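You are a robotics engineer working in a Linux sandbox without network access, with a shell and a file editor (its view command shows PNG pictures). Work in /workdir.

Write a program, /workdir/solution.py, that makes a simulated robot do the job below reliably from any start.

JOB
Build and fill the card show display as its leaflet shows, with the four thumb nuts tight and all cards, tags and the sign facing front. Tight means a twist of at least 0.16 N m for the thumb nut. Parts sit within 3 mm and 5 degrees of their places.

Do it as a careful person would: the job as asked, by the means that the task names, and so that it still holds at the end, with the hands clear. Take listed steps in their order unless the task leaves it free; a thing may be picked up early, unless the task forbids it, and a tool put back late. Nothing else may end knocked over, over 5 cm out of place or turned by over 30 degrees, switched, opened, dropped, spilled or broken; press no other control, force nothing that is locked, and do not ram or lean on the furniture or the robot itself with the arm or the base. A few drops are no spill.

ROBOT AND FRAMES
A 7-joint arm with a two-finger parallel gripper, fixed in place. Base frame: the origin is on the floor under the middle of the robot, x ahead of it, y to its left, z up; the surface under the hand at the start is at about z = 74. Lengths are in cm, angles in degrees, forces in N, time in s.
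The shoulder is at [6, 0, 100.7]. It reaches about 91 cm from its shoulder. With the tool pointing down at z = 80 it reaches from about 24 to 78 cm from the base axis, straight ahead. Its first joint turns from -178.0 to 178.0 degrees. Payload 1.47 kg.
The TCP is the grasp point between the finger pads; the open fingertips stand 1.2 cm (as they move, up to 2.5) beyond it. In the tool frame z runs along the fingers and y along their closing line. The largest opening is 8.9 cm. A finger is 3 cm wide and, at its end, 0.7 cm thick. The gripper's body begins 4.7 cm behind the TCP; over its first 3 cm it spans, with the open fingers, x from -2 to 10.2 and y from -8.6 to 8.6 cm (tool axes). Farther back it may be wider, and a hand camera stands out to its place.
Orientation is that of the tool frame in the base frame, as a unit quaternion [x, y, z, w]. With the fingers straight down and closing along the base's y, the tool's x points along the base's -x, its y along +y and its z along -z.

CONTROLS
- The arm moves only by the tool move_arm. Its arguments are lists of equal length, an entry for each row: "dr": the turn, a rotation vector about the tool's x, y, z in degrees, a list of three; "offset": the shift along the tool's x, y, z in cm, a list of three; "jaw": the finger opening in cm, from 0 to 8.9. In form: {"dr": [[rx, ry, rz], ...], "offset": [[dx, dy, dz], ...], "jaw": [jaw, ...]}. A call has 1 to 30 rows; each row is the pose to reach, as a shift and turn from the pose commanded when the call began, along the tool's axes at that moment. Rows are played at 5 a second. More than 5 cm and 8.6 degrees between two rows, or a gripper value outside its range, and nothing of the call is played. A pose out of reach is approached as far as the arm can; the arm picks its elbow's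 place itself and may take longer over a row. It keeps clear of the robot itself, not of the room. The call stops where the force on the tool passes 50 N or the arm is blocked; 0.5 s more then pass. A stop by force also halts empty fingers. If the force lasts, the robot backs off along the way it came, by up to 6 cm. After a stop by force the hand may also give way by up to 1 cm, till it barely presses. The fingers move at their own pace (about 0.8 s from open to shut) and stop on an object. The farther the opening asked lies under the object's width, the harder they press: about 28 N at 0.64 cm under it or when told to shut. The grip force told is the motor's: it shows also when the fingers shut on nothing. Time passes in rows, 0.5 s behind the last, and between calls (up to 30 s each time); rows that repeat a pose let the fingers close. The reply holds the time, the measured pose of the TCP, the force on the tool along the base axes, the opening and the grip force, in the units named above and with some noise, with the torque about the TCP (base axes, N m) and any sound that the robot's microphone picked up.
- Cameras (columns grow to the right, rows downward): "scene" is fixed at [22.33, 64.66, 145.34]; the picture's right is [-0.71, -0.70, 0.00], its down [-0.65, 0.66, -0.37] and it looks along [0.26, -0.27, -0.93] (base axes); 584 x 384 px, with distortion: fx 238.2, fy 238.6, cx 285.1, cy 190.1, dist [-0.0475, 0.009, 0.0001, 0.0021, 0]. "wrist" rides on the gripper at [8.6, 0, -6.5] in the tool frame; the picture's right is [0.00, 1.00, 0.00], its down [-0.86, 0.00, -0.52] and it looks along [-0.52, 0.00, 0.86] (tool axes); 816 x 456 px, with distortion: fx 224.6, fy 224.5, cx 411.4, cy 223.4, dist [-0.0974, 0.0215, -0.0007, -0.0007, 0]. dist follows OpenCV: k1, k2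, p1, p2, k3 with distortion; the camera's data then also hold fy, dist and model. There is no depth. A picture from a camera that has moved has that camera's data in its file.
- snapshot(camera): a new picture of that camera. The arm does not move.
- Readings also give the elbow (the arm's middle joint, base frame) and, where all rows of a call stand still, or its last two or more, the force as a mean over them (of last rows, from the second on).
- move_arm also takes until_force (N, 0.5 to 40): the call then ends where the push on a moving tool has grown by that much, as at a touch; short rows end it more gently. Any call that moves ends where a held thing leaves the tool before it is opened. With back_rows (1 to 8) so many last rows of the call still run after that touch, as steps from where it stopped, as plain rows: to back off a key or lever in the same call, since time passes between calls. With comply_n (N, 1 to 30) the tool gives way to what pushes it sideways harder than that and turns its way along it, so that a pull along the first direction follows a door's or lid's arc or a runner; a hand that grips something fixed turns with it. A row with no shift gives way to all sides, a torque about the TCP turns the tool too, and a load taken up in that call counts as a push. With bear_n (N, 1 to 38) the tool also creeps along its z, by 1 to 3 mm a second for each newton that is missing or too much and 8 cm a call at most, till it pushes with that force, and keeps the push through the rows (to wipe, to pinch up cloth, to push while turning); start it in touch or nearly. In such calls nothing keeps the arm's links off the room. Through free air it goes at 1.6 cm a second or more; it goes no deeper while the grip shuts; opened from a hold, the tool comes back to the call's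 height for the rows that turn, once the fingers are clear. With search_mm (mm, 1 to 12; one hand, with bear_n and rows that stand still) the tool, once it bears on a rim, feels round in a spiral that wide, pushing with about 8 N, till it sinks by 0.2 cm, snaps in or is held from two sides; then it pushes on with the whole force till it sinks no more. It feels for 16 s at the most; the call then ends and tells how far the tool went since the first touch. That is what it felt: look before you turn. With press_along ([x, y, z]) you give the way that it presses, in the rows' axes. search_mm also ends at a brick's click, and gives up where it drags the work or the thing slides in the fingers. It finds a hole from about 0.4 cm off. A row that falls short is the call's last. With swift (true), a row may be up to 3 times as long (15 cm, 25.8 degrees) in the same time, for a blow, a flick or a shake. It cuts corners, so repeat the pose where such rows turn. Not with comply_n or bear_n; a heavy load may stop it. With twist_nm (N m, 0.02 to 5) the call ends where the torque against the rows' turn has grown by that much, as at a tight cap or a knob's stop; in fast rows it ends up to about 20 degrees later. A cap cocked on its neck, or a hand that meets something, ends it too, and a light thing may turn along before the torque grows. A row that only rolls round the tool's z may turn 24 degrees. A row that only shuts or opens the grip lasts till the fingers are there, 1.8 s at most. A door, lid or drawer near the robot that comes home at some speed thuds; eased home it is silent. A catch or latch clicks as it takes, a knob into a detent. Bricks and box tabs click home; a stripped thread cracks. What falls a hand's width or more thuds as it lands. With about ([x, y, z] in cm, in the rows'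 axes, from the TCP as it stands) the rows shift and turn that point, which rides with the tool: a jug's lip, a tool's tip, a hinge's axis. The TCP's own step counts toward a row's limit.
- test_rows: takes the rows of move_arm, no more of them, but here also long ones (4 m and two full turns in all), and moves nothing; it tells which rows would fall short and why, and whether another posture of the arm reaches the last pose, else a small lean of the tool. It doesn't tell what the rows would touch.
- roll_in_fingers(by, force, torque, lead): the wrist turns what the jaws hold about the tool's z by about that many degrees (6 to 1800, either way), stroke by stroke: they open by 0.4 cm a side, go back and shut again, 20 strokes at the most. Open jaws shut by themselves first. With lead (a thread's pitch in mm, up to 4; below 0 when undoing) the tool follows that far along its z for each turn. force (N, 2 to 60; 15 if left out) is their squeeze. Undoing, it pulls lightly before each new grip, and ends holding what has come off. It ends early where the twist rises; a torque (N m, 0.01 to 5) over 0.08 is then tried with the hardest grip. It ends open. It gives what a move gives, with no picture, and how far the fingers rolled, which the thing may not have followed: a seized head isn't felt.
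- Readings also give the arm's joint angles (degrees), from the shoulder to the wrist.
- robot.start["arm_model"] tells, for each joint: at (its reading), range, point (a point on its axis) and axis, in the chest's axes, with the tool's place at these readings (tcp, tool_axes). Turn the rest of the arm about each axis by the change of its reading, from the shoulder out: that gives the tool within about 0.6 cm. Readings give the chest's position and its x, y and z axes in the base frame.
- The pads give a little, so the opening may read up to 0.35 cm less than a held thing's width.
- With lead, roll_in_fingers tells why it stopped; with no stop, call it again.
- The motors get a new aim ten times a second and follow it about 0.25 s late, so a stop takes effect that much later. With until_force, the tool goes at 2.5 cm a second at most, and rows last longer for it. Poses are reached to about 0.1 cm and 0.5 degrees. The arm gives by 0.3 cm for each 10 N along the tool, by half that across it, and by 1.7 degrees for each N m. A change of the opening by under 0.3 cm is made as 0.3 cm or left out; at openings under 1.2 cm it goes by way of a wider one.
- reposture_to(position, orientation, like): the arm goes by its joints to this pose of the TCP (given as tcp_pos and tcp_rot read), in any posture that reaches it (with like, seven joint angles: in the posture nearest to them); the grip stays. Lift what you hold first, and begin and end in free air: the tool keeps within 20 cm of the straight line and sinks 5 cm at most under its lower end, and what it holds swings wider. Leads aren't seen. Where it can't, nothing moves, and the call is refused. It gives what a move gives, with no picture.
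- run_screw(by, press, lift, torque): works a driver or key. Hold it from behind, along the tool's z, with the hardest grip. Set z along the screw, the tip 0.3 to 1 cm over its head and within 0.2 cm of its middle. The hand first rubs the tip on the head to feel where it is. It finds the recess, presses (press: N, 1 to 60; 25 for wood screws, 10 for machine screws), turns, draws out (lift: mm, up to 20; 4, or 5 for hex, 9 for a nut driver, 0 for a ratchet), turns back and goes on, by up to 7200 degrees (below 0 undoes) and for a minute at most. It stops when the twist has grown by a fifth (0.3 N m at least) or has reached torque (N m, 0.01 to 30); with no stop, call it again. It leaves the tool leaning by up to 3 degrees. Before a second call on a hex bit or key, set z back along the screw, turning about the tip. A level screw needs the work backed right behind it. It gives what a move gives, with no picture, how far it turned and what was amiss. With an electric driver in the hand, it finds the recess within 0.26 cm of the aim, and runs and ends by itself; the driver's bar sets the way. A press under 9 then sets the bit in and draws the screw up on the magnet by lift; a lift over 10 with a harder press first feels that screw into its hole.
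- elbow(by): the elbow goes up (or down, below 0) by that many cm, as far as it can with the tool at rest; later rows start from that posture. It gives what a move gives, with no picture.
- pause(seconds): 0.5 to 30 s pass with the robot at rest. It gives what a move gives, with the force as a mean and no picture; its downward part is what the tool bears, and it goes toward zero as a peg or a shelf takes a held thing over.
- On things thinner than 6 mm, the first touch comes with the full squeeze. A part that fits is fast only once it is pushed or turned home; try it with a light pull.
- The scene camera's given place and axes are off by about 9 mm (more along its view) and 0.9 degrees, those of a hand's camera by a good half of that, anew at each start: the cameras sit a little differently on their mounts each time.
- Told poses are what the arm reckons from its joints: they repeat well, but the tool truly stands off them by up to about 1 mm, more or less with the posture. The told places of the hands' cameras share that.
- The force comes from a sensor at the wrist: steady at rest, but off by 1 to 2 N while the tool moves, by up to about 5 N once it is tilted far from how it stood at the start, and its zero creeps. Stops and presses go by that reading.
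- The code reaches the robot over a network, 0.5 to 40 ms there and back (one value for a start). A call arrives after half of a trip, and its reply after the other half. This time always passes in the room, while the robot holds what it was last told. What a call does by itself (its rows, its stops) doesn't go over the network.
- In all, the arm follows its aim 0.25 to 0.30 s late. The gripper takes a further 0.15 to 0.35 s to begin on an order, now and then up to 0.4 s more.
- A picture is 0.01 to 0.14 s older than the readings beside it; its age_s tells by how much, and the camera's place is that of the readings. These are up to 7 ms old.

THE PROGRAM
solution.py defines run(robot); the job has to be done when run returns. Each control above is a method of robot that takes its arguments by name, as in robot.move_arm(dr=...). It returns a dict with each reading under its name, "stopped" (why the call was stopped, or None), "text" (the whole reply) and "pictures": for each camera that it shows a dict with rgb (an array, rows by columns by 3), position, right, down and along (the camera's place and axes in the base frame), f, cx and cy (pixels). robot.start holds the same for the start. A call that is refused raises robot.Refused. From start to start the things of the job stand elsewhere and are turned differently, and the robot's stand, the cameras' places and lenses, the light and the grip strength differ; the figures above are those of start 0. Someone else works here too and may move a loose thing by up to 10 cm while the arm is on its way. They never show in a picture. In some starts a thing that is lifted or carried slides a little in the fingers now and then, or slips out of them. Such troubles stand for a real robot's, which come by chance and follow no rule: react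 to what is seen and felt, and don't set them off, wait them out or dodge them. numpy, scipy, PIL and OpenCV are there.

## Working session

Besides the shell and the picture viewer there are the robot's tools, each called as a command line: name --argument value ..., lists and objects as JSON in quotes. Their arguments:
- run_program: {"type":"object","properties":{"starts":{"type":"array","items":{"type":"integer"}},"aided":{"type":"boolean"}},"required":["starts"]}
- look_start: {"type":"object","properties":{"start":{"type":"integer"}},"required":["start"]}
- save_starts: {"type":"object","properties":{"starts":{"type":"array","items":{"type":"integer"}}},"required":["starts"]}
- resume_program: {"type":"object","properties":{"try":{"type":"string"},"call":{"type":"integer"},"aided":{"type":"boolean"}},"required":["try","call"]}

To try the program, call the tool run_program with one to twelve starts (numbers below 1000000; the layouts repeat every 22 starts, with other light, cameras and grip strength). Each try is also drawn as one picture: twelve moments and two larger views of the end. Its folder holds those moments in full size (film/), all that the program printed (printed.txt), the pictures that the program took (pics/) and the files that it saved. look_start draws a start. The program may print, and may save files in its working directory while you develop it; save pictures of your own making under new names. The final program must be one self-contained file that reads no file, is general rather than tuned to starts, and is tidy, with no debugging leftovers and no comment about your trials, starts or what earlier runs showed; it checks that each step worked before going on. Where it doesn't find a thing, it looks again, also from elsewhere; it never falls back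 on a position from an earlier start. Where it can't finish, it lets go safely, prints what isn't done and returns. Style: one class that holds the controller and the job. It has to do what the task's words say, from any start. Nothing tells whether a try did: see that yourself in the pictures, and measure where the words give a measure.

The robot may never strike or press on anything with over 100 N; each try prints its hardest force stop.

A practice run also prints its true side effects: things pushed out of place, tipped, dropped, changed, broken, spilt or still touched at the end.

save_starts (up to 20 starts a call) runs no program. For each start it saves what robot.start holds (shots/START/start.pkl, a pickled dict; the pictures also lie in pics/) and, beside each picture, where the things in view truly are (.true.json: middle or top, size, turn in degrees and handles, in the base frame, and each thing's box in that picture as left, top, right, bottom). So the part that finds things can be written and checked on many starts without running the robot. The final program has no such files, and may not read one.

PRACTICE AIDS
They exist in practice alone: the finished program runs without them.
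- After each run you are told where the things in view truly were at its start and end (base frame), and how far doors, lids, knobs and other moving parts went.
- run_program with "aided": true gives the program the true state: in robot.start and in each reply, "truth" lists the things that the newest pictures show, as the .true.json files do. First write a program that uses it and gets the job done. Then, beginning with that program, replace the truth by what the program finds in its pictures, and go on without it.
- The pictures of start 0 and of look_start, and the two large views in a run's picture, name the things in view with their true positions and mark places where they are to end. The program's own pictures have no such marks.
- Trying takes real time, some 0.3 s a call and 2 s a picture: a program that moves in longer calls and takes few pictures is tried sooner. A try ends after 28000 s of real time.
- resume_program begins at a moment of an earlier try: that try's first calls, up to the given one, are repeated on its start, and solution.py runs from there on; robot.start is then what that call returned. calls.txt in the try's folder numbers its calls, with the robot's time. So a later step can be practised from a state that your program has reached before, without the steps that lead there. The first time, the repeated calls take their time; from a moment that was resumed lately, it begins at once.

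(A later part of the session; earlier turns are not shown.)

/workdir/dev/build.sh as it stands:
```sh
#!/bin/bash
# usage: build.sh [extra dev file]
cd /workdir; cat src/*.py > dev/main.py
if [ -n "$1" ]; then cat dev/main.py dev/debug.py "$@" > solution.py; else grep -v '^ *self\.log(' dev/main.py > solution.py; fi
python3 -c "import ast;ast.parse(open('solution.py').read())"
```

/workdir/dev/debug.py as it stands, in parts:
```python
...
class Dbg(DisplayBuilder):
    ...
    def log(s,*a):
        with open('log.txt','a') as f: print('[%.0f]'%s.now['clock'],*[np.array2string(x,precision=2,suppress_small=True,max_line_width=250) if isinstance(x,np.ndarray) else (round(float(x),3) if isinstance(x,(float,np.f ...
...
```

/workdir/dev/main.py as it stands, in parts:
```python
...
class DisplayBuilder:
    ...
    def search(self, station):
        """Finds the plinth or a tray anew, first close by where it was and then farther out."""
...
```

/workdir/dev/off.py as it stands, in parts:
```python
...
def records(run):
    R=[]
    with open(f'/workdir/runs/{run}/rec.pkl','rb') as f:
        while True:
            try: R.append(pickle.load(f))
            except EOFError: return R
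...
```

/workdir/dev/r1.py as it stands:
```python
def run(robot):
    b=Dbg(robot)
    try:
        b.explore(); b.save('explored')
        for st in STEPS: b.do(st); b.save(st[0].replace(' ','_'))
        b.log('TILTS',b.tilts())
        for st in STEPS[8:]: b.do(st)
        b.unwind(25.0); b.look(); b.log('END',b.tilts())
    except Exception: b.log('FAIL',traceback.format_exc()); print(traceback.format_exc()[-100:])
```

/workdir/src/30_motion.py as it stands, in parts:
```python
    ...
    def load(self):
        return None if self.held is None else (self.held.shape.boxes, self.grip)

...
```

```bash
cd /workdir; ls view | head -50; ls; ls start0/pics; cat dev/off.py; cat dev/lv.sh dev/sum.sh dev/lg.sh
```

```text
a.png
b.png
c.png
scenes0.png
scenes1.png
dev
pics
runs
shots
solution.py
src
src_ctx5
start0
view
000_scene.json
000_scene.png
000_wrist.json
000_wrist.png
import sys,pickle,json,time; sys.path.insert(0,'/workdir/dev')
import os; os.system('cat /workdir/src/*.py > /tmp/m$$; mv /tmp/m$$ /workdir/dev/main.py')
from main import *
np.set_printoptions(precision=2,suppress=True,linewidth=200)
class Fake:
    class Refused(Exception): pass
    def __init__(s,st): s.start=st
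MOUNT=np.eye(4); MOUNT[:3,:3]=np.array([[0,1,0],[-.856,0,-.517],[-.517,0,.856]]).T; MOUNT[:3,3]=[8.625,0,-6.455]
def mk(s): return DisplayBuilder(Fake(pickle.load(open(f'/workdir/shots/{s%22}/start.pkl','rb'))))
def vw(b,path):
    v=b.make_view(pickle.load(open(path,'rb'))['pictures']['wrist']); v.tool=v.told@inv(MOUNT); return v
def truth(s):
    th={}
    for c in ('scene','wrist'):
        for t in json.load(open(f'/workdir/shots/{s%22}/pics/000_{c}.true.json'))['things']: th[(t['name'],tuple(t['centre']))]=t
    return list(th.values())
def draw(b,view,things,size=(800,450),crop=None):
    U=[];G=[]
    for t in things:
        P,uv,n,br=b.seen_edges(t,view)
        if len(P):
            o,c=b.nearest_edges(view,uv,n,br,1.5); U.append(uv); G.append((abs(o)<.8)&(c>view.faint))
    U=np.vstack(U+[np.zeros((0,2))]);G=np.hstack(G+[[]])
    lo,hi=(np.maximum(U.min(0)-12,0),np.minimum(U.max(0)+12,[816,456])) if len(U) and crop is None else (np.array([0,0]),np.array([816,456])) if crop in (None,'all') else (np.array(crop[:2]),np.array(crop[2:]))
    k=min(size[0]/(hi[0]-lo[0]),size[1]/(hi[1]-lo[1]))
    im=cv2.warpAffine(np.clip(view.image[...,::-1],0,255).astype(np.uint8),np.array([[k,0,-k*lo[0]],[0,k,-k*lo[1]]],float),size,flags=cv2.INTER_CUBIC)
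    for a,g in zip(U,G): cv2.circle(im,tuple(np.round((a-lo)*k).astype(int)),1,(0,255,0) if g else (0,0,255),-1)
    return im
def sheet(ims,cols=2,name='a'):
    ims=list(ims)
    while len(ims)%cols: ims.append(ims[0]*0)
    cv2.imwrite(f'/workdir/view/{name}.png',np.vstack([np.hstack(ims[i:i+cols]) for i in range(0,len(ims),cols)]))

DisplayBuilder.log=lambda s,*a: print(*[np.round(x,2) if isinstance(x,(np.ndarray,float)) else x for x in a])
def records(run):
    R=[]
    with open(f'/workdir/runs/{run}/rec.pkl','rb') as f:
        while True:
            try: R.append(pickle.load(f))
            except EOFError: return R
def load(run):
    """builder and views (by call number)"""
    R=records(run); b=DisplayBuilder(Fake(R[0])); V={}
    for i,(c,a,r) in enumerate(R[1:],1):
        if isinstance(r,str): continue
        if 'tcp_pos' in r: b.now=r
        if c=='snapshot' and 'wrist' in r['pictures']: V[i]=b.make_view(r['pictures']['wrist']); V[i].truth=r.get('truth')
    return b,V
def raw(v,size=(800,447)): return cv2.resize(np.clip(v.image[...,::-1],0,255).astype(np.uint8),size)
def tr(run,name,lo=0,hi=9999):
    last=None
    for i,x in enumerate(records(run)[1:],1):
        r=x[2]
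        if lo<=i<=hi and not isinstance(r,str) and r.get('truth'):
            t=[(t['centre'],t['yaw'],t['tilt']) for t in r['truth'] if name in t['name']]
            if t!=last: print(i,x[0],r.get('clock'),r.get('tcp_pos'),t)
            last=t
def state(run,tag):
    import re
    n=int(re.search(r'SAVED %s call (\d+)'%tag,open(f'/workdir/runs/{run}/log.txt').read()).group(1))
    b=DisplayBuilder.__new__(DisplayBuilder); b.__dict__.update(pickle.load(open(f'/workdir/runs/{run}/state_{tag}.pkl','rb')))
    with open(f'/workdir/runs/{run}/rec.pkl','rb') as f:
        for i in range(n+1):
            r=pickle.load(f)
            if i and not isinstance(r[2],str) and 'tcp_pos' in r[2]: b.now=r[2]
    b.robot=Fake(None); b.chk=lambda *a:''; return b
def setworld(b,r):
    W=r['world']; b.things=[b.new_thing(w[0],w[2],w[1]) for w in W]; b.named={t.name:t for t in b.things if t.name}; b.held=b.lost=None
    for t,w in zip(b.things,W):
        t.carrier=None if w[3] is None else b.things[w[3]]
        if w[4]: b.held=t; b.grip=r['held'][2]
        if w[5]: b.lost=t
    b.mount_error=r['mount_error']; b.table=r['table']
def snaps(run):
    R=records(run); b=DisplayBuilder(Fake(R[0])); b.chk=lambda *a:''
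    for i,(c,a,r) in enumerate(R[1:],1):
        if isinstance(r,str): continue
        if 'tcp_pos' in r: b.now=r
        if c=='snapshot':
            setworld(b,r); v=b.make_view(r['pictures']['wrist']); v.truth=r.get('truth'); v.n=i; v.r=r; yield b,v
#!/bin/bash
# lv.sh run [pattern] : short log
/workdir/dev/lg.sh $1 "${2:-STEP}" "$3" | grep -v -e align -e SAVED -e ' held ' -e nudge -e ' felt ' -e ' update ' -e '^$' | sed -e 's/^\[\([0-9]*\)\]/\1/' -e 's/\(gripped [^ ]*\) \[[^]]*\] \[[^]]*\] \[[^]]*\]/\1/' -e 's/\(lifted [^ ]*\) \[[^]]*\] \[[^]]*\]/\1/' -e 's/\(home \[[^]]*\]\).*/\1/' | cut -c1-${W:-150}
#!/bin/bash
# sum.sh prefix : the troubles of each run
cd /workdir; for d in runs/$1*; do echo "== ${d#runs/} taps: $(awk '/STEP/{if(n)printf "%d ",n; n=0} / tap /{n++} END{print n}' $d/log.txt)"; grep -e STEP -e RETRY -e FAIL -e SEARCH -e fallen -e squared -e ' search ' -e END -e TILTS -e Error $d/log.txt | awk '/STEP/{s=$0; sub(/.*STEP /,"",s); next} {print s": "$0}' | sed -e 's/Traceback.*//;s/  */ /g;s/\[ /[/g;s/ \]/]/g;s/\([ [-]\)0\./\1./g' | cut -c1-170 | head -${2:-12}; done
#!/bin/bash
# lg.sh run pattern [end pattern]
sed -n "/$2/,/${3:-ZZZZ}/p" /workdir/runs/$1/log.txt | grep -v -e '^ ' | sed -e 's/  */ /g;s/\[ /[/g;s/ \]/]/g;s/stopped in row.*//;s/\([ [-]\)0\./\1./g' | cut -c1-200
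```

View /workdir/start0/pics/000_scene.png

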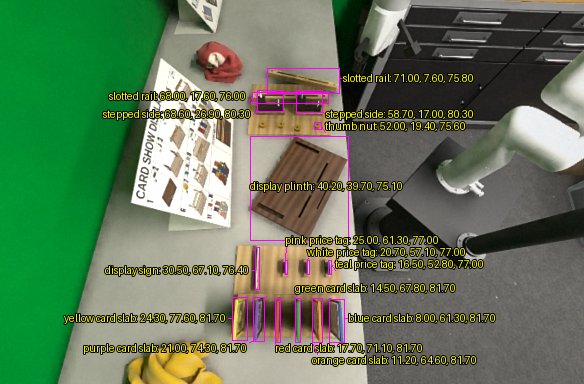

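```bash
cd /workdir; ls runs | head -30 | tr '\n' ' '; echo; ls runs/001* runs/001*/pics | head -60; ls dev; ls pics | head
```

```text
002_start1 004_start0 005_start0 006_start0 006_start1 006_start10 006_start2 006_start3 006_start4 006_start5 006_start6 006_start7 006_start8 006_start9 007_start0 007_start6 008_start0 009_start0 010_start0 011_start0 011_start2 011_start8 012_start0 012_start2 012_start8 012_start9 013_start0 014_start9 015_start100 015_start101 
ba.py
base.py
build.sh
cam.py
cl.sh
debug.py
delta0.npy
drops.py
e1.py
ed.py
f1.py
g1.py
g2.py
g3.py
g4.py
g5.py
g6.py
h2.py
h3.py
h4.py
h5.py
hov.pkl
hov.py
l2.py
leaf.py
lg.sh
lv.sh
m1.py
m2.py
m3.py
m4.py
main.py
meas.py
mont.py
off.py
overview.py
overview.txt
overview2.py
plan.py
r1.py
r2.py
r3.py
s1.py
s2.py
s3.py
sum.sh
t.py
t1.py
t2.py
t3.py
t4.py
t5.py
t6.py
t7.py
tl.py
x1.py
x2.pyls: cannot access 'runs/001*': No such file or directory
ls: cannot access 'runs/001*/pics': No such file or directory
```

```bash
cd /workdir; cat dev/leaf.py | head -40; ls runs/002_start1 runs/002_start1/pics | head -50; ls -la view
```

```text
import sys; sys.path.insert(0,'dev')
from cam import *
import glob
ims=[]
for k in (0,1,4,5):
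    p=pickle.load(open(f'runs/004_start0/leaf{k}.pkl','rb'))['pictures']['wrist']
    ims.append(p['rgb'][...,::-1])
cv2.imwrite('view/a.png',np.vstack([np.hstack(ims[:2]),np.hstack(ims[2:])]))
runs/002_start1:
pics

runs/002_start1/pics:
000_scene.json
000_scene.png
000_wrist.json
000_wrist.png
total 13584
drwxr-xr-x  2 agent agent    4096 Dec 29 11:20 .
drwxr-xr-x 10 agent agent    4096 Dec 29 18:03 ..
-rw-r--r--  1 agent agent  368101 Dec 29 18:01 a.png
-rw-r--r--  1 agent agent 2018035 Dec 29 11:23 b.png
-rw-r--r--  1 agent agent 3032338 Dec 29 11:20 c.png
-rw-r--r--  1 agent agent 4311760 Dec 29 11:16 scenes0.png
-rw-r--r--  1 agent agent 4161694 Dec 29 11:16 scenes1.png
```

```bash
cd /workdir; ls runs/004_start0; cat dev/l2.py | head -40
```

```text
calls.txt
film
film.png
leaf0.pkl
leaf1.pkl
leaf2.pkl
leaf3.pkl
leaf4.pkl
leaf5.pkl
leaf6.pkl
pics
printed.txt
solution.py
from off import *
import glob
b=mk(0); ims=[]
for d in sorted(glob.glob('/workdir/runs/016*')):
    R=[]
    with open(d+'/rec.pkl','rb') as f:
        for _ in range(46): R.append(pickle.load(f))
    b=DisplayBuilder(Fake(R[0])); V=[]
    for c,_,r in R[1:]:
        if isinstance(r,str): continue
        if 'tcp_pos' in r: b.now=r
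        if c=='snapshot': V.append(b.make_view(r['pictures']['wrist'])); W=r['world']; b.mount_error=r['mount_error']
    P=[w[2] for w in W if w[0]=='leaflet'][0]
    x,z=np.meshgrid(np.arange(-21.2,21.2,.14),np.arange(30,0,-.14)); Q=b.carry(P,np.stack([x,0*x-.05,z],-1))
    def sc(v):
        uv=b.project(v,Q[::10,::10]); ok=(uv>0).all(-1)&(uv<[816,330]).all(-1); return ok.mean()**3*np.abs(np.cross(uv[1:,1:]-uv[:-1,1:],uv[1:,1:]-uv[1:,:-1]))[ok[1:,1:]&ok[:-1,1:]&ok[1:,:-1]].sum()
    v=max(V,key=sc); im=np.clip(b.sample(v.image,b.project(v,Q))[...,::-1],0,255).astype(np.uint8).copy(); cv2.putText(im,d[-3:],(2,14),0,.5,(0,0,255),1); ims.append(im)
sheet(ims,4)
```

View /workdir/view/b.png

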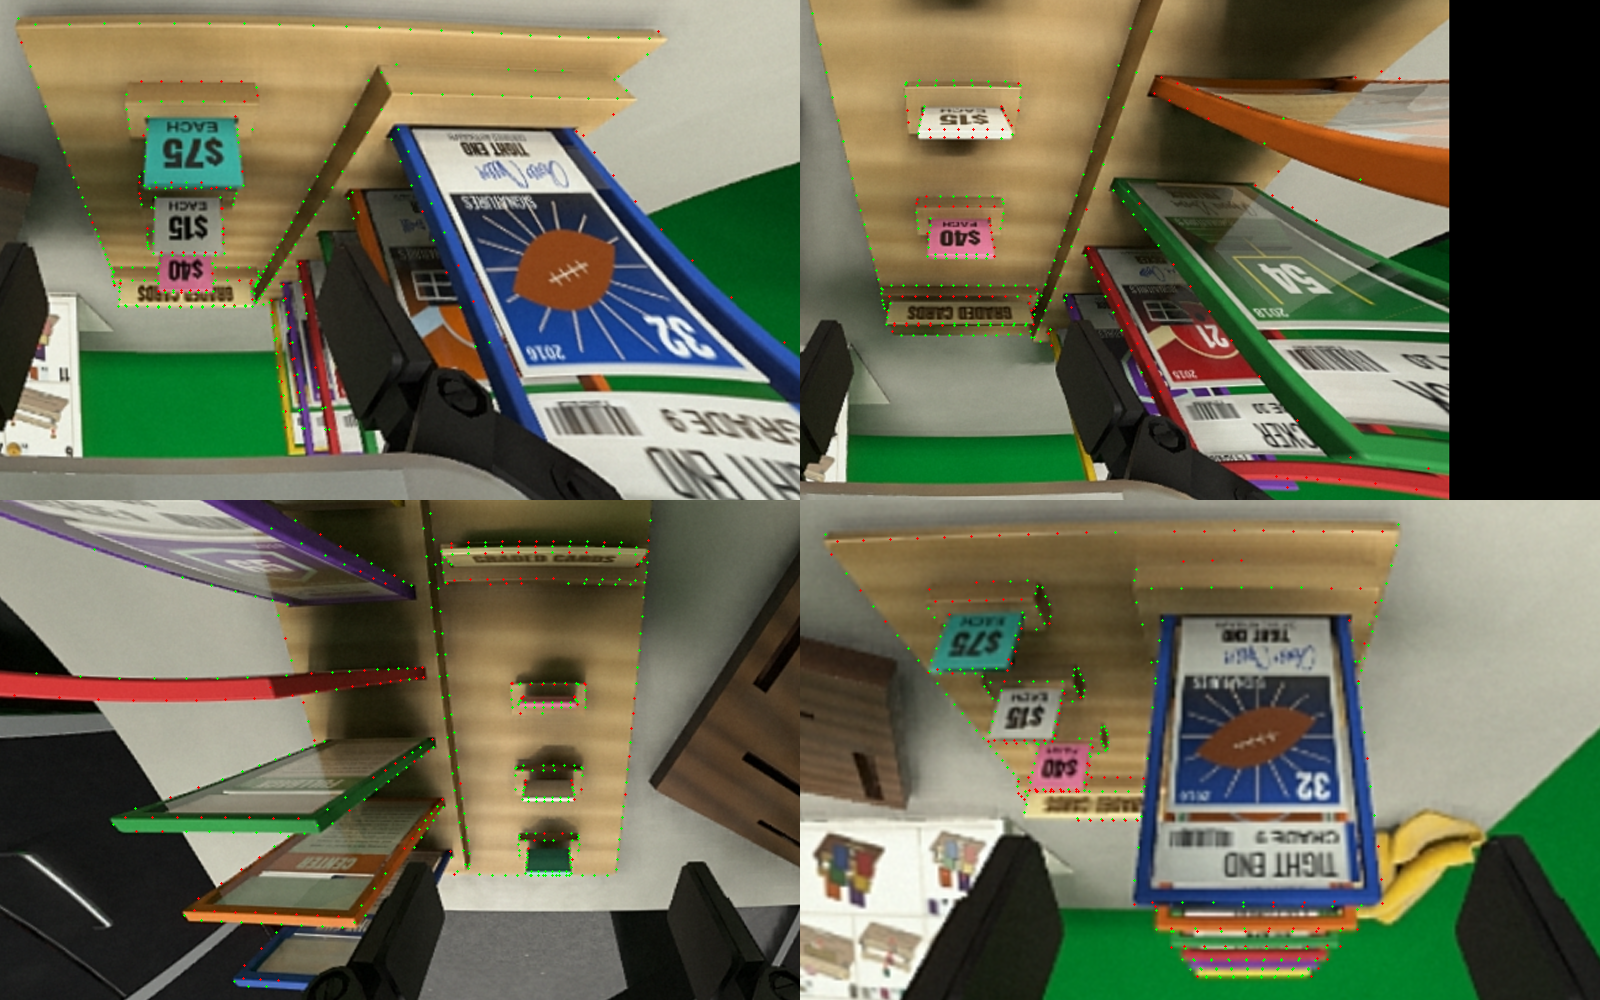

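```bash
cd /workdir; cat > /tmp/l.py <<'E'
import pickle,cv2,numpy as np
ims=[]
for k in (0,1,4,5):
    p=pickle.load(open(f'runs/004_start0/leaf{k}.pkl','rb'))['pictures']['wrist']
    ims.append(p['rgb'][...,::-1])
cv2.imwrite('view/a.png',np.vstack([np.hstack(ims[:2]),np.hstack(ims[2:])]))
E
python3 /tmp/l.py
```

```text
(no output)
```

View /workdir/view/a.png

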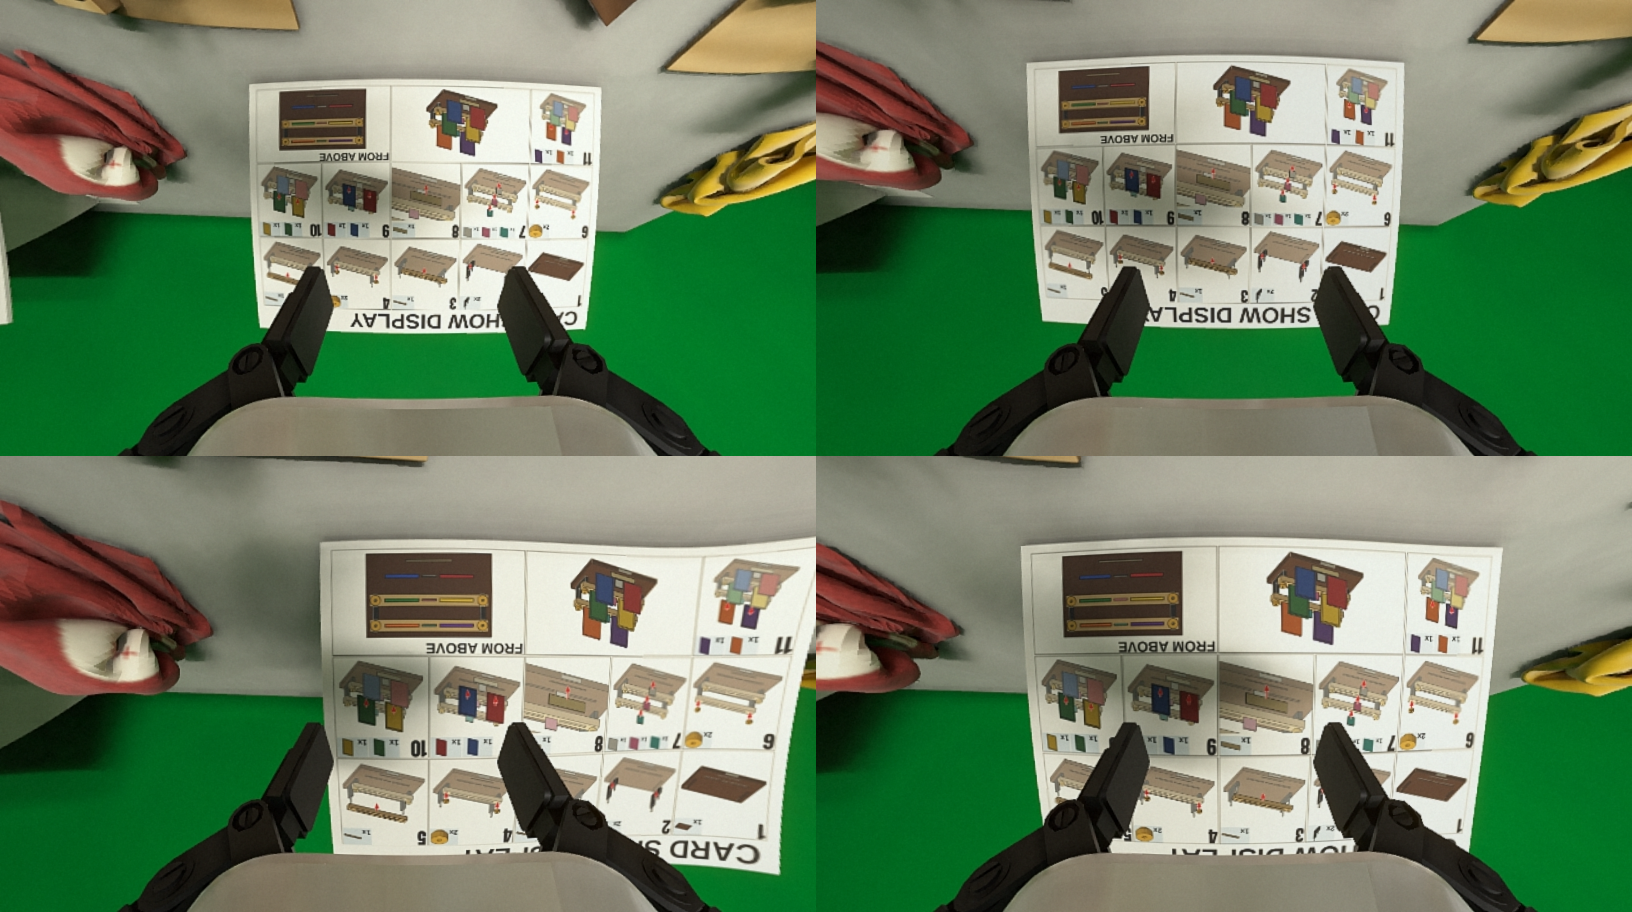

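```bash
cd /workdir; dev/build.sh dev/r1.py
```

```text
(no output)
```

run_program --starts '[114,115,116,117]' --aided true

```text
start 114: the program ran to its end; ended at 2189 s after 909 calls; force stops 0; side effects: none; picture: runs/024_start114/film.png
truly, at the start (base frame, cm): display plinth middle [42.4, 37.9, 75.1], turned -125.0 degrees; slotted rail middle [64.5, 12.5, 76.0], turned 43.0 degrees; slotted rail middle [65.1, 4.9, 76.0], turned -144.0 degrees; stepped side middle [55.2, 12.3, 80.3], turned -47.0 degrees; stepped side middle [65.5, 21.8, 80.3], turned -47.0 degrees; red card slab middle [15.6, 64.3, 81.7], turned -39.0 degrees; blue card slab middle [6.9, 53.5, 81.7], turned -39.0 degrees; yellow card slab middle [21.4, 71.4, 81.7], turned -39.0 degrees; green card slab middle [12.7, 60.7, 81.7], turned -39.0 degrees; purple card slab middle [18.5, 67.9, 81.7], turned -39.0 degrees; orange card slab middle [9.8, 57.1, 81.7], turned -39.0 degrees; white price tag middle [20.0, 50.7, 77.0], turned -39.0 degrees; pink price tag middle [23.8, 55.3, 77.0], turned -39.0 degrees; teal price tag middle [16.3, 46.0, 77.0], turned -39.0 degrees; display sign middle [28.7, 61.7, 76.4], turned -39.0 degrees; thumb nut middle [47.7, 14.1, 75.6], turned -136.0 degrees
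truly, at the end (base frame, cm): display plinth middle [42.5, 37.9, 75.1], turned -125.0 degrees; slotted rail middle [43.5, 37.2, 79.5], turned 55.0 degrees; slotted rail middle [48.4, 33.7, 83.5], turned -125.0 degrees; stepped side middle [38.6, 25.0, 80.2], turned -125.0 degrees; stepped side middle [53.2, 46.0, 80.2], turned -125.0 degrees; red card slab middle [42.5, 45.8, 81.4], turned -125.0 degrees; blue card slab middle [35.1, 35.1, 81.4], turned -125.0 degrees; yellow card slab middle [47.4, 42.5, 85.8], turned -125.0 degrees; green card slab middle [39.8, 31.9, 85.8], turned -125.0 degrees; purple card slab middle [52.2, 39.1, 89.8], turned -125.0 degrees; orange card slab middle [44.7, 28.4, 89.8], turned -125.0 degrees; white price tag middle [38.8, 40.4, 77.3], turned -125.0 degrees; pink price tag middle [43.5, 37.2, 81.7], turned -125.0 degrees; teal price tag middle [48.5, 33.8, 85.7], turned -125.0 degrees; display sign middle [35.8, 42.6, 76.7], turned -125.0 degrees; thumb nut middle [50.7, 47.7, 81.3], turned -42.0 degrees

start 115: the program ran to its end; ended at 2197 s after 912 calls; force stops 0; side effects: none; picture: runs/024_start115/film.png
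truly, at the start (base frame, cm): display plinth middle [30.3, 34.4, 75.1], turned -38.0 degrees; slotted rail middle [60.0, 12.1, 76.0], turned 48.0 degrees; slotted rail middle [66.3, 10.7, 76.0], turned 44.0 degrees; stepped side middle [50.8, 11.1, 80.3], turned -42.0 degrees; stepped side middle [60.2, 21.4, 80.3], turned -42.0 degrees; red card slab middle [7.0, 66.6, 81.7], turned -45.0 degrees; blue card slab middle [-2.7, 56.8, 81.7], turned -45.0 degrees; yellow card slab middle [13.4, 73.1, 81.7], turned -45.0 degrees; green card slab middle [3.7, 63.3, 81.7], turned -45.0 degrees; purple card slab middle [10.2, 69.9, 81.7], turned -45.0 degrees; orange card slab middle [0.5, 60.0, 81.7], turned -45.0 degrees; white price tag middle [10.0, 52.6, 77.0], turned -45.0 degrees; pink price tag middle [14.2, 56.9, 77.0], turned -45.0 degrees; teal price tag middle [5.8, 48.3, 77.0], turned -45.0 degrees; display sign middle [19.7, 62.7, 76.4], turned -45.0 degrees; thumb nut middle [46.3, 13.1, 75.6], turned -158.0 degrees
truly, at the end (base frame, cm): display plinth middle [30.3, 34.4, 75.1], turned -38.0 degrees; slotted rail middle [34.7, 39.9, 83.5], turned 142.0 degrees; slotted rail middle [31.0, 35.3, 79.5], turned 142.0 degrees; stepped side middle [42.9, 29.7, 80.2], turned -39.0 degrees; stepped side middle [22.8, 45.5, 80.2], turned -39.0 degrees; red card slab middle [22.4, 34.9, 81.4], turned -38.0 degrees; blue card slab middle [32.6, 26.8, 81.4], turned -38.0 degrees; yellow card slab middle [26.0, 39.4, 85.8], turned -38.0 degrees; green card slab middle [36.1, 31.2, 85.8], turned -38.0 degrees; purple card slab middle [29.7, 44.1, 89.8], turned -38.0 degrees; orange card slab middle [39.9, 36.0, 89.8], turned -38.0 degrees; white price tag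 middle [27.5, 30.8, 77.3], turned -38.0 degrees; pink price tag middle [31.0, 35.3, 81.7], turned -38.0 degrees; teal price tag middle [34.7, 39.9, 85.7], turned -38.0 degrees; display sign middle [25.2, 27.9, 76.7], turned -38.0 degrees; thumb nut middle [44.8, 32.0, 85.3], turned -6.0 degrees
3, in route
    raise RuntimeError("a place is out of reach")
RuntimeError: a place is out of reach

start 116: the program ran to its end; ended at 2311 s after 936 calls; force stops 0; side effects: none; picture: runs/024_start116/film.png
truly, at the start (base frame, cm): display plinth middle [31.0, 45.0, 75.1], turned -64.0 degrees; slotted rail middle [57.4, 21.1, 76.0], turned 45.0 degrees; slotted rail middle [61.3, 17.2, 76.0], turned 45.0 degrees; stepped side middle [48.1, 20.5, 80.3], turned -45.0 degrees; stepped side middle [58.0, 30.4, 80.3], turned -45.0 degrees; red card slab middle [7.1, 74.6, 81.7], turned -45.0 degrees; blue card slab middle [-2.6, 64.8, 81.7], turned -45.0 degrees; yellow card slab middle [13.6, 81.1, 81.7], turned -45.0 degrees; green card slab middle [3.9, 71.3, 81.7], turned -45.0 degrees; purple card slab middle [10.4, 77.9, 81.7], turned -45.0 degrees; orange card slab middle [0.6, 68.1, 81.7], turned -45.0 degrees; white price tag middle [10.1, 60.6, 77.0], turned -45.0 degrees; pink price tag middle [14.4, 64.8, 77.0], turned -45.0 degrees; teal price tag middle [5.9, 56.4, 77.0], turned -45.0 degrees; display sign middle [19.9, 70.6, 76.4], turned -45.0 degrees; thumb nut middle [41.4, 23.0, 75.6], turned 135.0 degrees
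truly, at the end (base frame, cm): display plinth middle [31.1, 45.0, 75.1], turned -63.0 degrees; slotted rail middle [32.2, 45.7, 79.5], turned 117.0 degrees; slotted rail middle [37.5, 48.3, 83.5], turned 117.0 degrees; stepped side middle [40.6, 35.5, 80.2], turned -63.0 degrees; stepped side middle [29.1, 58.4, 80.2], turned -63.0 degrees; red card slab middle [24.4, 48.9, 81.4], turned -63.0 degrees; blue card slab middle [30.1, 37.4, 81.4], turned -63.0 degrees; yellow card slab middle [29.5, 51.5, 85.8], turned -63.0 degrees; green card slab middle [35.1, 39.9, 85.8], turned -63.0 degrees; purple card slab middle [34.7, 54.2, 89.8], turned -63.0 degrees; orange card slab middle [40.5, 42.4, 89.8], turned -63.0 degrees; white price tag middle [27.1, 43.1, 77.3], turned -63.0 degrees; pink price tag middle [32.2, 45.7, 81.7], turned -63.0 degrees; teal price tag middle [37.6, 48.3, 85.7], turned -63.0 degrees; display sign middle [23.8, 41.5, 76.7], turned -63.0 degrees; thumb nut middle [26.4, 57.1, 81.3], turned -100.0 degrees

start 117: the program ran to its end; ended at 2201 s after 886 calls; force stops 0; side effects: none; picture: runs/024_start117/film.png
truly, at the start (base frame, cm): display plinth middle [26.9, 40.8, 75.1], turned 165.0 degrees; slotted rail middle [53.8, 17.6, 76.0], turned 45.0 degrees; slotted rail middle [58.5, 8.7, 75.8], turned -120.0 degrees; stepped side middle [44.5, 17.0, 80.3], turned -45.0 degrees; stepped side middle [54.4, 26.9, 80.3], turned -45.0 degrees; red card slab middle [3.6, 71.1, 81.7], turned -45.0 degrees; blue card slab middle [-6.2, 61.3, 81.7], turned -45.0 degrees; yellow card slab middle [10.1, 77.6, 81.7], turned -45.0 degrees; green card slab middle [0.4, 67.8, 81.7], turned -45.0 degrees;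 purple card slab middle [6.9, 74.3, 81.7], turned -45.0 degrees; orange card slab middle [-2.9, 64.6, 81.7], turned -45.0 degrees; white price tag middle [6.6, 57.1, 77.0], turned -45.0 degrees; pink price tag middle [10.8, 61.3, 77.0], turned -45.0 degrees; teal price tag middle [2.3, 52.8, 77.0], turned -45.0 degrees; display sign middle [16.3, 67.1, 76.4], turned -45.0 degrees; thumb nut middle [37.8, 19.4, 75.6], turned 135.0 degrees
truly, at the end (base frame, cm): display plinth middle [26.9, 40.8, 75.1], turned 166.0 degrees; slotted rail middle [26.7, 39.6, 79.5], turned -14.0 degrees; slotted rail middle [25.2, 33.9, 83.5], turned 166.0 degrees; stepped side middle [13.5, 39.9, 80.2], turned 166.0 degrees; stepped side middle [38.3, 33.6, 80.2], turned 165.0 degrees; red card slab middle [34.4, 43.5, 81.4], turned 166.0 degrees; blue card slab middle [21.8, 46.7, 81.4], turned 166.0 degrees; yellow card slab middle [33.0, 37.9, 85.8], turned 166.0 degrees; green card slab middle [20.4, 41.0, 85.8], turned 166.0 degrees; purple card slab middle [31.5, 32.2, 89.8], turned 166.0 degrees; orange card slab middle [18.9, 35.3, 89.8], turned 166.0 degrees; white price tag middle [28.1, 45.1, 77.3], turned 166.0 degrees; pink price tag middle [26.7, 39.6, 81.7], turned 166.0 degrees; teal price tag middle [25.2, 33.8, 85.7], turned 166.0 degrees; display sign middle [28.9, 48.7, 76.7], turned 166.0 degrees; thumb nut middle [12.7, 37.0, 85.3], turned -95.0 degrees
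```

```bash
cd /workdir; dev/sum.sh 024; tail -30 runs/024_start116/log.txt | cut -c1-150
```

```text
== 024_start114 taps: 3 2 1 1 1 1 8 3 4 1 1 1 1 1 1 2 1 1 0
purple card: [2075] TILTS yel2
purple card: [2189] END yel2
== 024_start115 taps: 1 1 1 1 1 1 5 9 1 1 1 2 1 1 1 2 1 1 0
purple card: [2055] TILTS yel2 pur2 ora2
sign: [2124] RETRY a place is out of reach []
sign: [2134] RETRY a place is out of reach []
sign: [2145] RETRY a place is out of reach []
sign: [2155] RETRY a place is out of reach []
sign: [2165] RETRY a place is out of reach []
sign: [2176] RETRY a place is out of reach []
sign: [2187] RETRY a place is out of reach []
sign: [2197] RETRY a place is out of reach []
sign: [2197] FAIL 
 for st in STEPS[8:]: b.do(st): raise RuntimeError("a place is out of reach")
 for st in STEPS[8:]: b.do(st): RuntimeError: a place is out of reach
== 024_start116 taps: 3 1 1 1 1 1 1 1 5 1 1 1 1 2 1 2 1 2 0
purple card: [2191] TILTS dis4 red2 blu2 yel2 pur2 ora2 whi4 tea4
purple card: [2311] END dis4 red2 blu2 yel2 pur2 whi4 tea4
== 024_start117 taps: 1 2 1 1 1 1 1 2 1 1 1 1 1 1 1 2 1 2 0
purple card: [2106] TILTS yel2 gre2 ora2
purple card: [2200] END yel2 gre2 ora2
[2229]   stance pink tag 0.779 0.028 T:-0.1 -0.0 -0.0 tilt 0
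[2229] STEP teal tag
[2250]   align plinth 0.591 0.647 [-0.01 -0.01  0.03 -0.04  0.07  0.02]
[2250]   stance teal tag 0.91 0.217 T:-0.0 0.0 -0.1 tilt 4 !!
[2250] STEP sign
[2271]   align plinth 0.559 0.684 [0.02 0.01 0.03 0.   0.11 0.02]
[2271]   stance sign 0.898 0.137 T:-0.1 0.0 -0.0 tilt 4 !!
[2271] STEP blue card
[2274]   align plinth 0.616 0.681 [-0.03 -0.01  0.05  0.01  0.13 -0.02]
[2274]   stance blue card 0.8 0.373 T:-0.1 0.1 -0.0 tilt 2
[2274] STEP red card
[2278]   align plinth 0.644 0.662 [ 0.04  0.04  0.06 -0.02 -0.18 -0.03]
[2278]   stance red card 0.747 0.368 T:0.1 0.1 -0.0 tilt 2
[2278] STEP green card
[2282]   align plinth 0.602 0.697 [-0.06 -0.05  0.02 -0.03  0.09  0.11]
[2282]   stance green card 0.797 -0.018 T:-0.0 -0.0 -0.0 tilt 0
[2282] STEP yellow card
[2285]   align plinth 0.613 0.641 [ 0.02  0.06  0.02 -0.1   0.    0.03]
[2285]   stance yellow card 0.688 0.338 T:0.1 0.1 -0.0 tilt 2
[2285] STEP orange card
[2289]   align plinth 0.598 0.571 [ 0.01 -0.1  -0.03  0.    0.08 -0.08]
[2289]   stance orange card 0.725 -0.521 T:0.1 -0.2 -0.0 tilt 2
[2294]   nudge -3.223 [ 0.03  0.06 -0.03] T:0.1 -0.5 -0.0 tilt 4 !!
[2298]   nudge 1.16 [ 0.07 -0.03  0.03] T:0.0 0.1 -0.0 tilt 1
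[2303]   align plinth 0.577 0.573 [ 0.05  0.01 -0.05  0.02  0.08  0.14]
[2303]   stance orange card 0.919 -0.066 T:0.0 -0.0 -0.0 tilt 0
[2303] STEP purple card
[2306]   align plinth 0.554 0.669 [-0.01  0.07 -0.   -0.03 -0.09  0.01]
[2306]   stance purple card 0.823 0.323 T:-0.1 0.1 -0.0 tilt 2
[2311] END dis4 red2 blu2 yel2 pur2 whi4 tea4
```

```bash
cd /workdir; grep -e STEP -e stance -e nudge runs/024_start116/log.txt | sed -n '17,85p' | sed -e 's/  */ /g' | cut -c1-110
```

```text
[1117] STEP white tag
[1193] stance white tag 0.913 -0.069 T:-0.1 -0.1 -0.1 tilt 1
[1204] nudge -5.157 [-0.05 -0.01 0.02] T:-0.1 -0.2 -0.1 tilt 4 !!
[1208] nudge 1.856 [-0.06 -0.05 0.05] T:-0.1 -0.0 -0.1 tilt 2
[1213] stance white tag 0.837 0.254 T:-0.1 0.0 -0.0 tilt 4 !!
[1213] STEP pink tag
[1265] stance pink tag 0.818 0.028 T:-0.1 0.0 -0.0 tilt 0
[1276] nudge -5.157 [-0. 0.03 0.01] T:-0.1 -0.2 -0.0 tilt 6 !!
[1279] nudge 1.856 [-0.03 -0.01 0.04] T:-0.1 0.1 -0.0 tilt 3 !!
[1285] stance pink tag 0.909 -0.118 T:-0.1 0.1 -0.0 tilt 3 !!
[1285] STEP teal tag
[1337] stance teal tag 0.909 0.021 T:0.0 -0.0 -0.1 tilt 0
[1348] nudge -5.157 [ 0. 0.01 -0.01] T:-0.1 -0.2 -0.1 tilt 6 !!
[1352] nudge 1.856 [-0.05 -0.01 -0. ] T:-0.1 0.0 -0.1 tilt 4 !!
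[1357] stance teal tag 0.818 -0.082 T:-0.0 0.1 -0.0 tilt 4 !!
[1357] STEP sign
[1413] stance sign 1.0 0.012 T:-0.0 -0.1 -0.1 tilt 0
[1424] nudge -5.157 [-0.03 -0.03 -0.03] T:-0.1 -0.2 -0.1 tilt 6 !!
[1428] nudge 1.856 [-0.05 0.03 -0.03] T:-0.1 0.0 -0.1 tilt 6 !!
[1433] stance sign 0.865 0.227 T:-0.1 0.0 -0.0 tilt 6 !!
[1439] nudge -5.157 [-0.04 -0.03 -0.01] T:-0.1 -0.2 -0.0 tilt 5 !!
[1442] nudge 1.856 [-0. 0.02 -0.06] T:-0.1 0.0 -0.0 tilt 5 !!
[1447] stance sign 0.93 0.165 T:-0.1 0.0 -0.1 tilt 5 !!
[1447] STEP blue card
[1504] stance blue card 0.772 0.577 T:-0.1 0.2 -0.0 tilt 3 !!
[1511] nudge -3.223 [ 0.03 0.03 -0.02] T:-0.1 -0.5 -0.0 tilt 4 !!
[1515] nudge 1.16 [ 0.01 0.01 -0.03] T:-0.1 0.1 -0.0 tilt 2
[1520] stance blue card 0.861 0.393 T:-0.1 0.1 -0.0 tilt 2
[1520] STEP red card
[1676] stance red card 0.932 0.022 T:0.0 -0.1 -0.0 tilt 0
[1682] nudge -3.223 [ 0.01 -0.04 0.01] T:0.0 -0.5 -0.0 tilt 4 !!
[1685] nudge 1.16 [-0.01 0.02 0.01] T:0.0 0.2 -0.0 tilt 2
[1690] stance red card 0.7 0.408 T:0.0 0.2 0.0 tilt 2
[1690] STEP green card
[1742] stance green card 0.878 0.017 T:-0.1 0.0 -0.0 tilt 0
[1748] nudge -3.223 [0.03 0.02 0.03] T:-0.1 -0.4 -0.0 tilt 4 !!
[1752] nudge 1.16 [ 0.02 0.02 -0.02] T:-0.2 0.4 -0.0 tilt 4 !!
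[1757] stance green card 0.767 0.953 T:-0.1 0.4 -0.0 tilt 4 !!
[1764] nudge -3.223 [-0.02 0.06 -0.04] T:-0.1 -0.5 -0.0 tilt 4 !!
[1768] nudge 1.16 [-0.06 0.02 -0.04] T:-0.2 0.1 -0.0 tilt 2
[1773] stance green card 0.722 0.386 T:-0.2 0.1 -0.0 tilt 2
[1773] STEP yellow card
[1933] stance yellow card 0.738 0.365 T:0.0 0.1 -0.0 tilt 2
[1940] nudge -3.223 [ 0.08 0.05 -0. ] T:0.0 -0.5 -0.0 tilt 4 !!
[1944] nudge 1.16 [ 0.03 0. -0.04] T:0.0 0.1 -0.0 tilt 2
[1948] stance yellow card 0.797 0.347 T:0.0 0.1 -0.0 tilt 2
[1948] STEP orange card
[2004] stance orange card 0.81 0.388 T:0.1 0.2 -0.0 tilt 2
[2010] nudge -3.223 [ 0. 0.02 -0.01] T:0.1 -0.5 -0.1 tilt 4 !!
[2014] nudge 1.16 [-0.01 -0.07 -0.02] T:0.0 0.1 -0.0 tilt 1
[2019] stance orange card 0.792 -0.49 T:0.1 -0.2 -0.0 tilt 2
[2019] STEP purple card
[2176] stance purple card 0.851 -0.111 T:-0.1 -0.1 0.0 tilt 0
[2182] nudge -3.223 [ 0.05 -0.01 0.04] T:-0.2 -0.5 0.0 tilt 4 !!
[2186] nudge 1.16 [ 0.03 -0.03 -0.03] T:-0.2 0.1 0.0 tilt 2
[2191] stance purple card 0.756 0.362 T:-0.2 0.1 0.0 tilt 2
[2191] STEP white tag
[2209] stance white tag 0.843 0.244 T:-0.1 -0.0 -0.0 tilt 4 !!
[2209] STEP pink tag
[2229] stance pink tag 0.779 0.028 T:-0.1 -0.0 -0.0 tilt 0
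[2229] STEP teal tag
[2250] stance teal tag 0.91 0.217 T:-0.0 0.0 -0.1 tilt 4 !!
[2250] STEP sign
[2271] stance sign 0.898 0.137 T:-0.1 0.0 -0.0 tilt 4 !!
[2271] STEP blue card
[2274] stance blue card 0.8 0.373 T:-0.1 0.1 -0.0 tilt 2
[2274] STEP red card
[2278] stance red card 0.747 0.368 T:0.1 0.1 -0.0 tilt 2
[2278] STEP green card
```

```bash
cd /workdir; cat > /tmp/s.py <<'E'
import re,glob,collections
import numpy as np
D=collections.defaultdict(list); A=collections.defaultdict(list); F=collections.defaultdict(list)
for f in sorted(glob.glob('runs/0[12]*/log.txt')):
    if f[5:8]<'016': continue
    prev=None; seq=collections.defaultdict(list)
    for l in open(f):
        m=re.search(r'stance (.*?) ([\d.]+) (-?[\d.]+) T:.* tilt (\d+)',l)
        if m and m[1].split()[-1] in('tag','sign','card'):
            k=m[1].split()[-1]; D[k,int(m[4])].append(float(m[3]))
            seq[m[1]].append(('n' if prev and 'nudge' in prev else '')+m[4])
        if 'align' not in l: prev=l
    if seq: print(f[5:17],' | '.join(n[:2]+' '+' '.join(v) for n,v in seq.items()))
for k in sorted(D): print(k,len(D[k]),np.round(np.percentile(D[k],[0,10,50,90,100]),2))
E
python3 /tmp/s.py
```

```text
018_start111 wh 2 n6 n3 n0 0 n4 0 n6 | pi 2 n0 0 | te 0 n3 0 0 | si 0 n3 3 | bl 0 n0 0 | re 2 n2 0 | gr 0 n2 n0 0 | ye 0 n0 0 | or 2 n2 0 | pu 3 n2 2
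019_start111 wh 0 | pi 0 | te 0 | si 3
023_start108 wh 0 n0 | pi 0 n0 | te 0 n0
024_start114 wh 0 n0 0 | pi 0 n0 0 | te 0 n0 0 | si 0 n0 0 | bl 0 n0 0 | re 0 n4 n4 n4 n2 0 | gr 0 n0 0 | ye 0 n4 n4 n2 2 | or 0 n0 0 | pu 0 n0 0
024_start115 wh 2 n2 0 | pi 6 n6 n0 0 | te 0 n0 0 | si 6 n2 | bl 0 n0 | re 0 n0 | gr 0 n0 | ye 0 n2 | or 0 n2 | pu 3 n2
024_start116 wh 1 n4 4 | pi 0 n3 0 | te 0 n4 4 | si 0 n6 n5 4 | bl 3 n2 2 | re 0 n2 2 | gr 0 n4 n2 0 | ye 2 n2 2 | or 2 n2 2 n0 | pu 0 n2 2
024_start117 wh 0 n3 0 | pi 0 n0 0 | te 0 n0 0 | si 0 n0 0 | bl 3 n0 0 | re 0 n4 n4 n0 0 | gr 0 n2 2 | ye 2 n2 2 | or 2 n2 2 | pu 3 n0 0
('card', 0) 47 [-0.14 -0.05  0.02  0.1   0.14]
('card', 2) 34 [-0.52  0.26  0.37  0.44  0.54]
('card', 3) 5 [-0.76 -0.25  0.58  0.66  0.66]
('card', 4) 8 [-1.    0.26  0.82  0.94  0.95]
('sign', 0) 8 [-0.04 -0.    0.03  0.04  0.06]
('sign', 2) 1 [0.16 0.16 0.16 0.16 0.16]
('sign', 3) 3 [-0.19 -0.13  0.09  0.16  0.18]
('sign', 4) 1 [0.14 0.14 0.14 0.14 0.14]
('sign', 5) 1 [0.16 0.16 0.16 0.16 0.16]
('sign', 6) 2 [0.03 0.05 0.13 0.21 0.23]
('tag', 0) 43 [-0.12 -0.07  0.01  0.13  0.44]
('tag', 1) 1 [-0.07 -0.07 -0.07 -0.07 -0.07]
('tag', 2) 4 [-0.12 -0.11 -0.04  0.17  0.24]
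('tag', 3) 4 [-0.12 -0.03  0.2   0.27  0.29]
('tag', 4) 5 [-0.08  0.04  0.24  0.29  0.31]
('tag', 6) 4 [-0.38 -0.38 -0.33  0.1   0.26]
```

```bash
cd /workdir/dev; cat > /tmp/ts.py <<'E'
import sys; sys.path.insert(0,'/workdir/dev')
from off import *
for run in sys.argv[1:]:
    R=records(run); S={}
    for i,x in enumerate(R[1:],1):
        r=x[2]
        if isinstance(r,str) or not r.get('truth'): continue
        ck=r.get('clock') or ck
        pl=[t for t in r['truth'] if 'plinth' in t['name']]
        if pl: P=np.array(pl[0]['centre'])
        for t in r['truth']:
            if any(w in t['name'] for w in('tag','sign','card slab')) and norm(np.array(t['centre'])[:2]-P[:2])<12.5 and ck>1000:
                L=S.setdefault(t['name'][:6],[])
                if not L or L[-1][1]!=t['tilt']: L.append([ck,t['tilt']])
    print(run)
    for n,L in S.items(): print('  ',n,' '.join('%d:%d'%tuple(a) for a in L))
E
python3 /tmp/ts.py 024_start114 024_start115 024_start116 024_start117
```

```text
024_start114
   white  1190:0 1213:1 1215:0 1220:1 1222:0 1228:1 1229:0 1231:1 1235:0 1258:6 1261:2 1262:0
   pink p 1284:0 1299:1 1302:0 1329:6 1332:0 1369:1 1377:0
   teal p 1356:0 1371:1 1380:0 1399:6 1402:1 1403:0
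   displa 1425:0 1467:6 1470:0
   blue c 1496:0 1523:1 1525:0 1535:4 1538:1 1540:0
   red ca 1564:1 1566:0 1603:4 1607:1 1608:0 1610:4 1620:1 1621:4 1636:1 1637:4 1652:2 1983:1 1984:0
   green  1677:0 1714:4 1718:1 1719:0
   yellow 1847:0 1861:6 1873:0 1895:4 1899:1 1900:4 1916:1 1917:4 1932:1 1933:2
   orange 1957:0 1980:1 1982:0 1994:4 1998:1 2001:0
   purple 2025:0 2055:1 2057:0 2066:4 2069:1 2071:0
024_start115
   white  1191:0 1194:1 1205:0 1206:1 1208:0 1213:1 1215:0 1217:2 1234:6 1238:2 1278:1 1279:2 1284:1 1289:0
   pink p 1265:1 1267:0 1270:1 1280:0 1287:1 1288:3 1291:6 1308:0 1310:6 1319:7 1322:0
   teal p 1348:0 1391:5 1394:2 1396:0
   displa 1422:1 1423:0 1426:1 1436:6 1447:0 1452:1 1460:0 1461:4 1463:6 1482:2 1683:1 1688:0
   blue c 1510:1 1528:0 1533:1 1538:0 1556:4 1560:1 1561:0
   red ca 1587:0 1624:4 1627:1 1628:0
   green  1653:0 1680:2 1681:1 1682:0 1695:4 1699:1 1700:0
   yellow 1836:0 1881:4 1884:1 1886:2
   orange 1910:0 1925:6 1937:0 1965:4 1968:2
   purple 1996:1 2009:0 2011:6 2023:0 2031:1 2032:0 2035:3 2046:4 2049:2
024_start116
   white  1134:0 1162:1 1163:0 1187:1 1190:0 1191:1 1192:0 1204:4 1207:2 1209:4
   pink p 1234:0 1276:6 1279:3 1331:2 1405:0
   teal p 1306:0 1330:1 1331:0 1348:6 1351:4
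   displa 1381:0 1424:6 1438:5 1982:4
   blue c 1472:0 1500:2 1501:3 1511:4 1515:2
   red ca 1640:0 1681:4 1685:2
   green  1709:0 1737:2 1739:0 1747:4 1767:2 2167:0
   yellow 1899:0 1929:2 1939:4 1943:2
   orange 1968:0 1999:2 2010:4 2014:1 2015:0 2017:2 2294:4 2297:1 2300:0
   purple 2144:0 2149:1 2159:0 2182:4 2185:2
024_start117
   white  1129:0 1147:1 1149:0 1176:6 1179:2 1181:3 1848:2 2072:1 2085:0 2087:1 2088:0
   pink p 1204:0 1207:1 1210:0 1234:1 1235:0 1251:6 1255:1 1256:0
   teal p 1288:0 1307:1 1308:0 1317:1 1318:0 1335:6 1338:2 1339:0
   displa 1366:0 1409:6 1413:1 1414:0
   blue c 1441:0 1458:1 1460:0 1473:2 1474:3 1484:4 1487:1 1490:0
   red ca 1518:0 1546:1 1548:3 1549:0 1558:4 1562:1 1563:3 1565:4 1578:1 1579:4 1594:1 1597:0
   green  1626:0 1665:4 1669:1 1671:2
   yellow 1807:0 1837:2 1848:4 1852:2
   orange 1880:0 1909:3 1911:2 1920:4 1924:1 1925:2
   purple 2056:0 2085:3 2096:4 2100:1 2101:0
```

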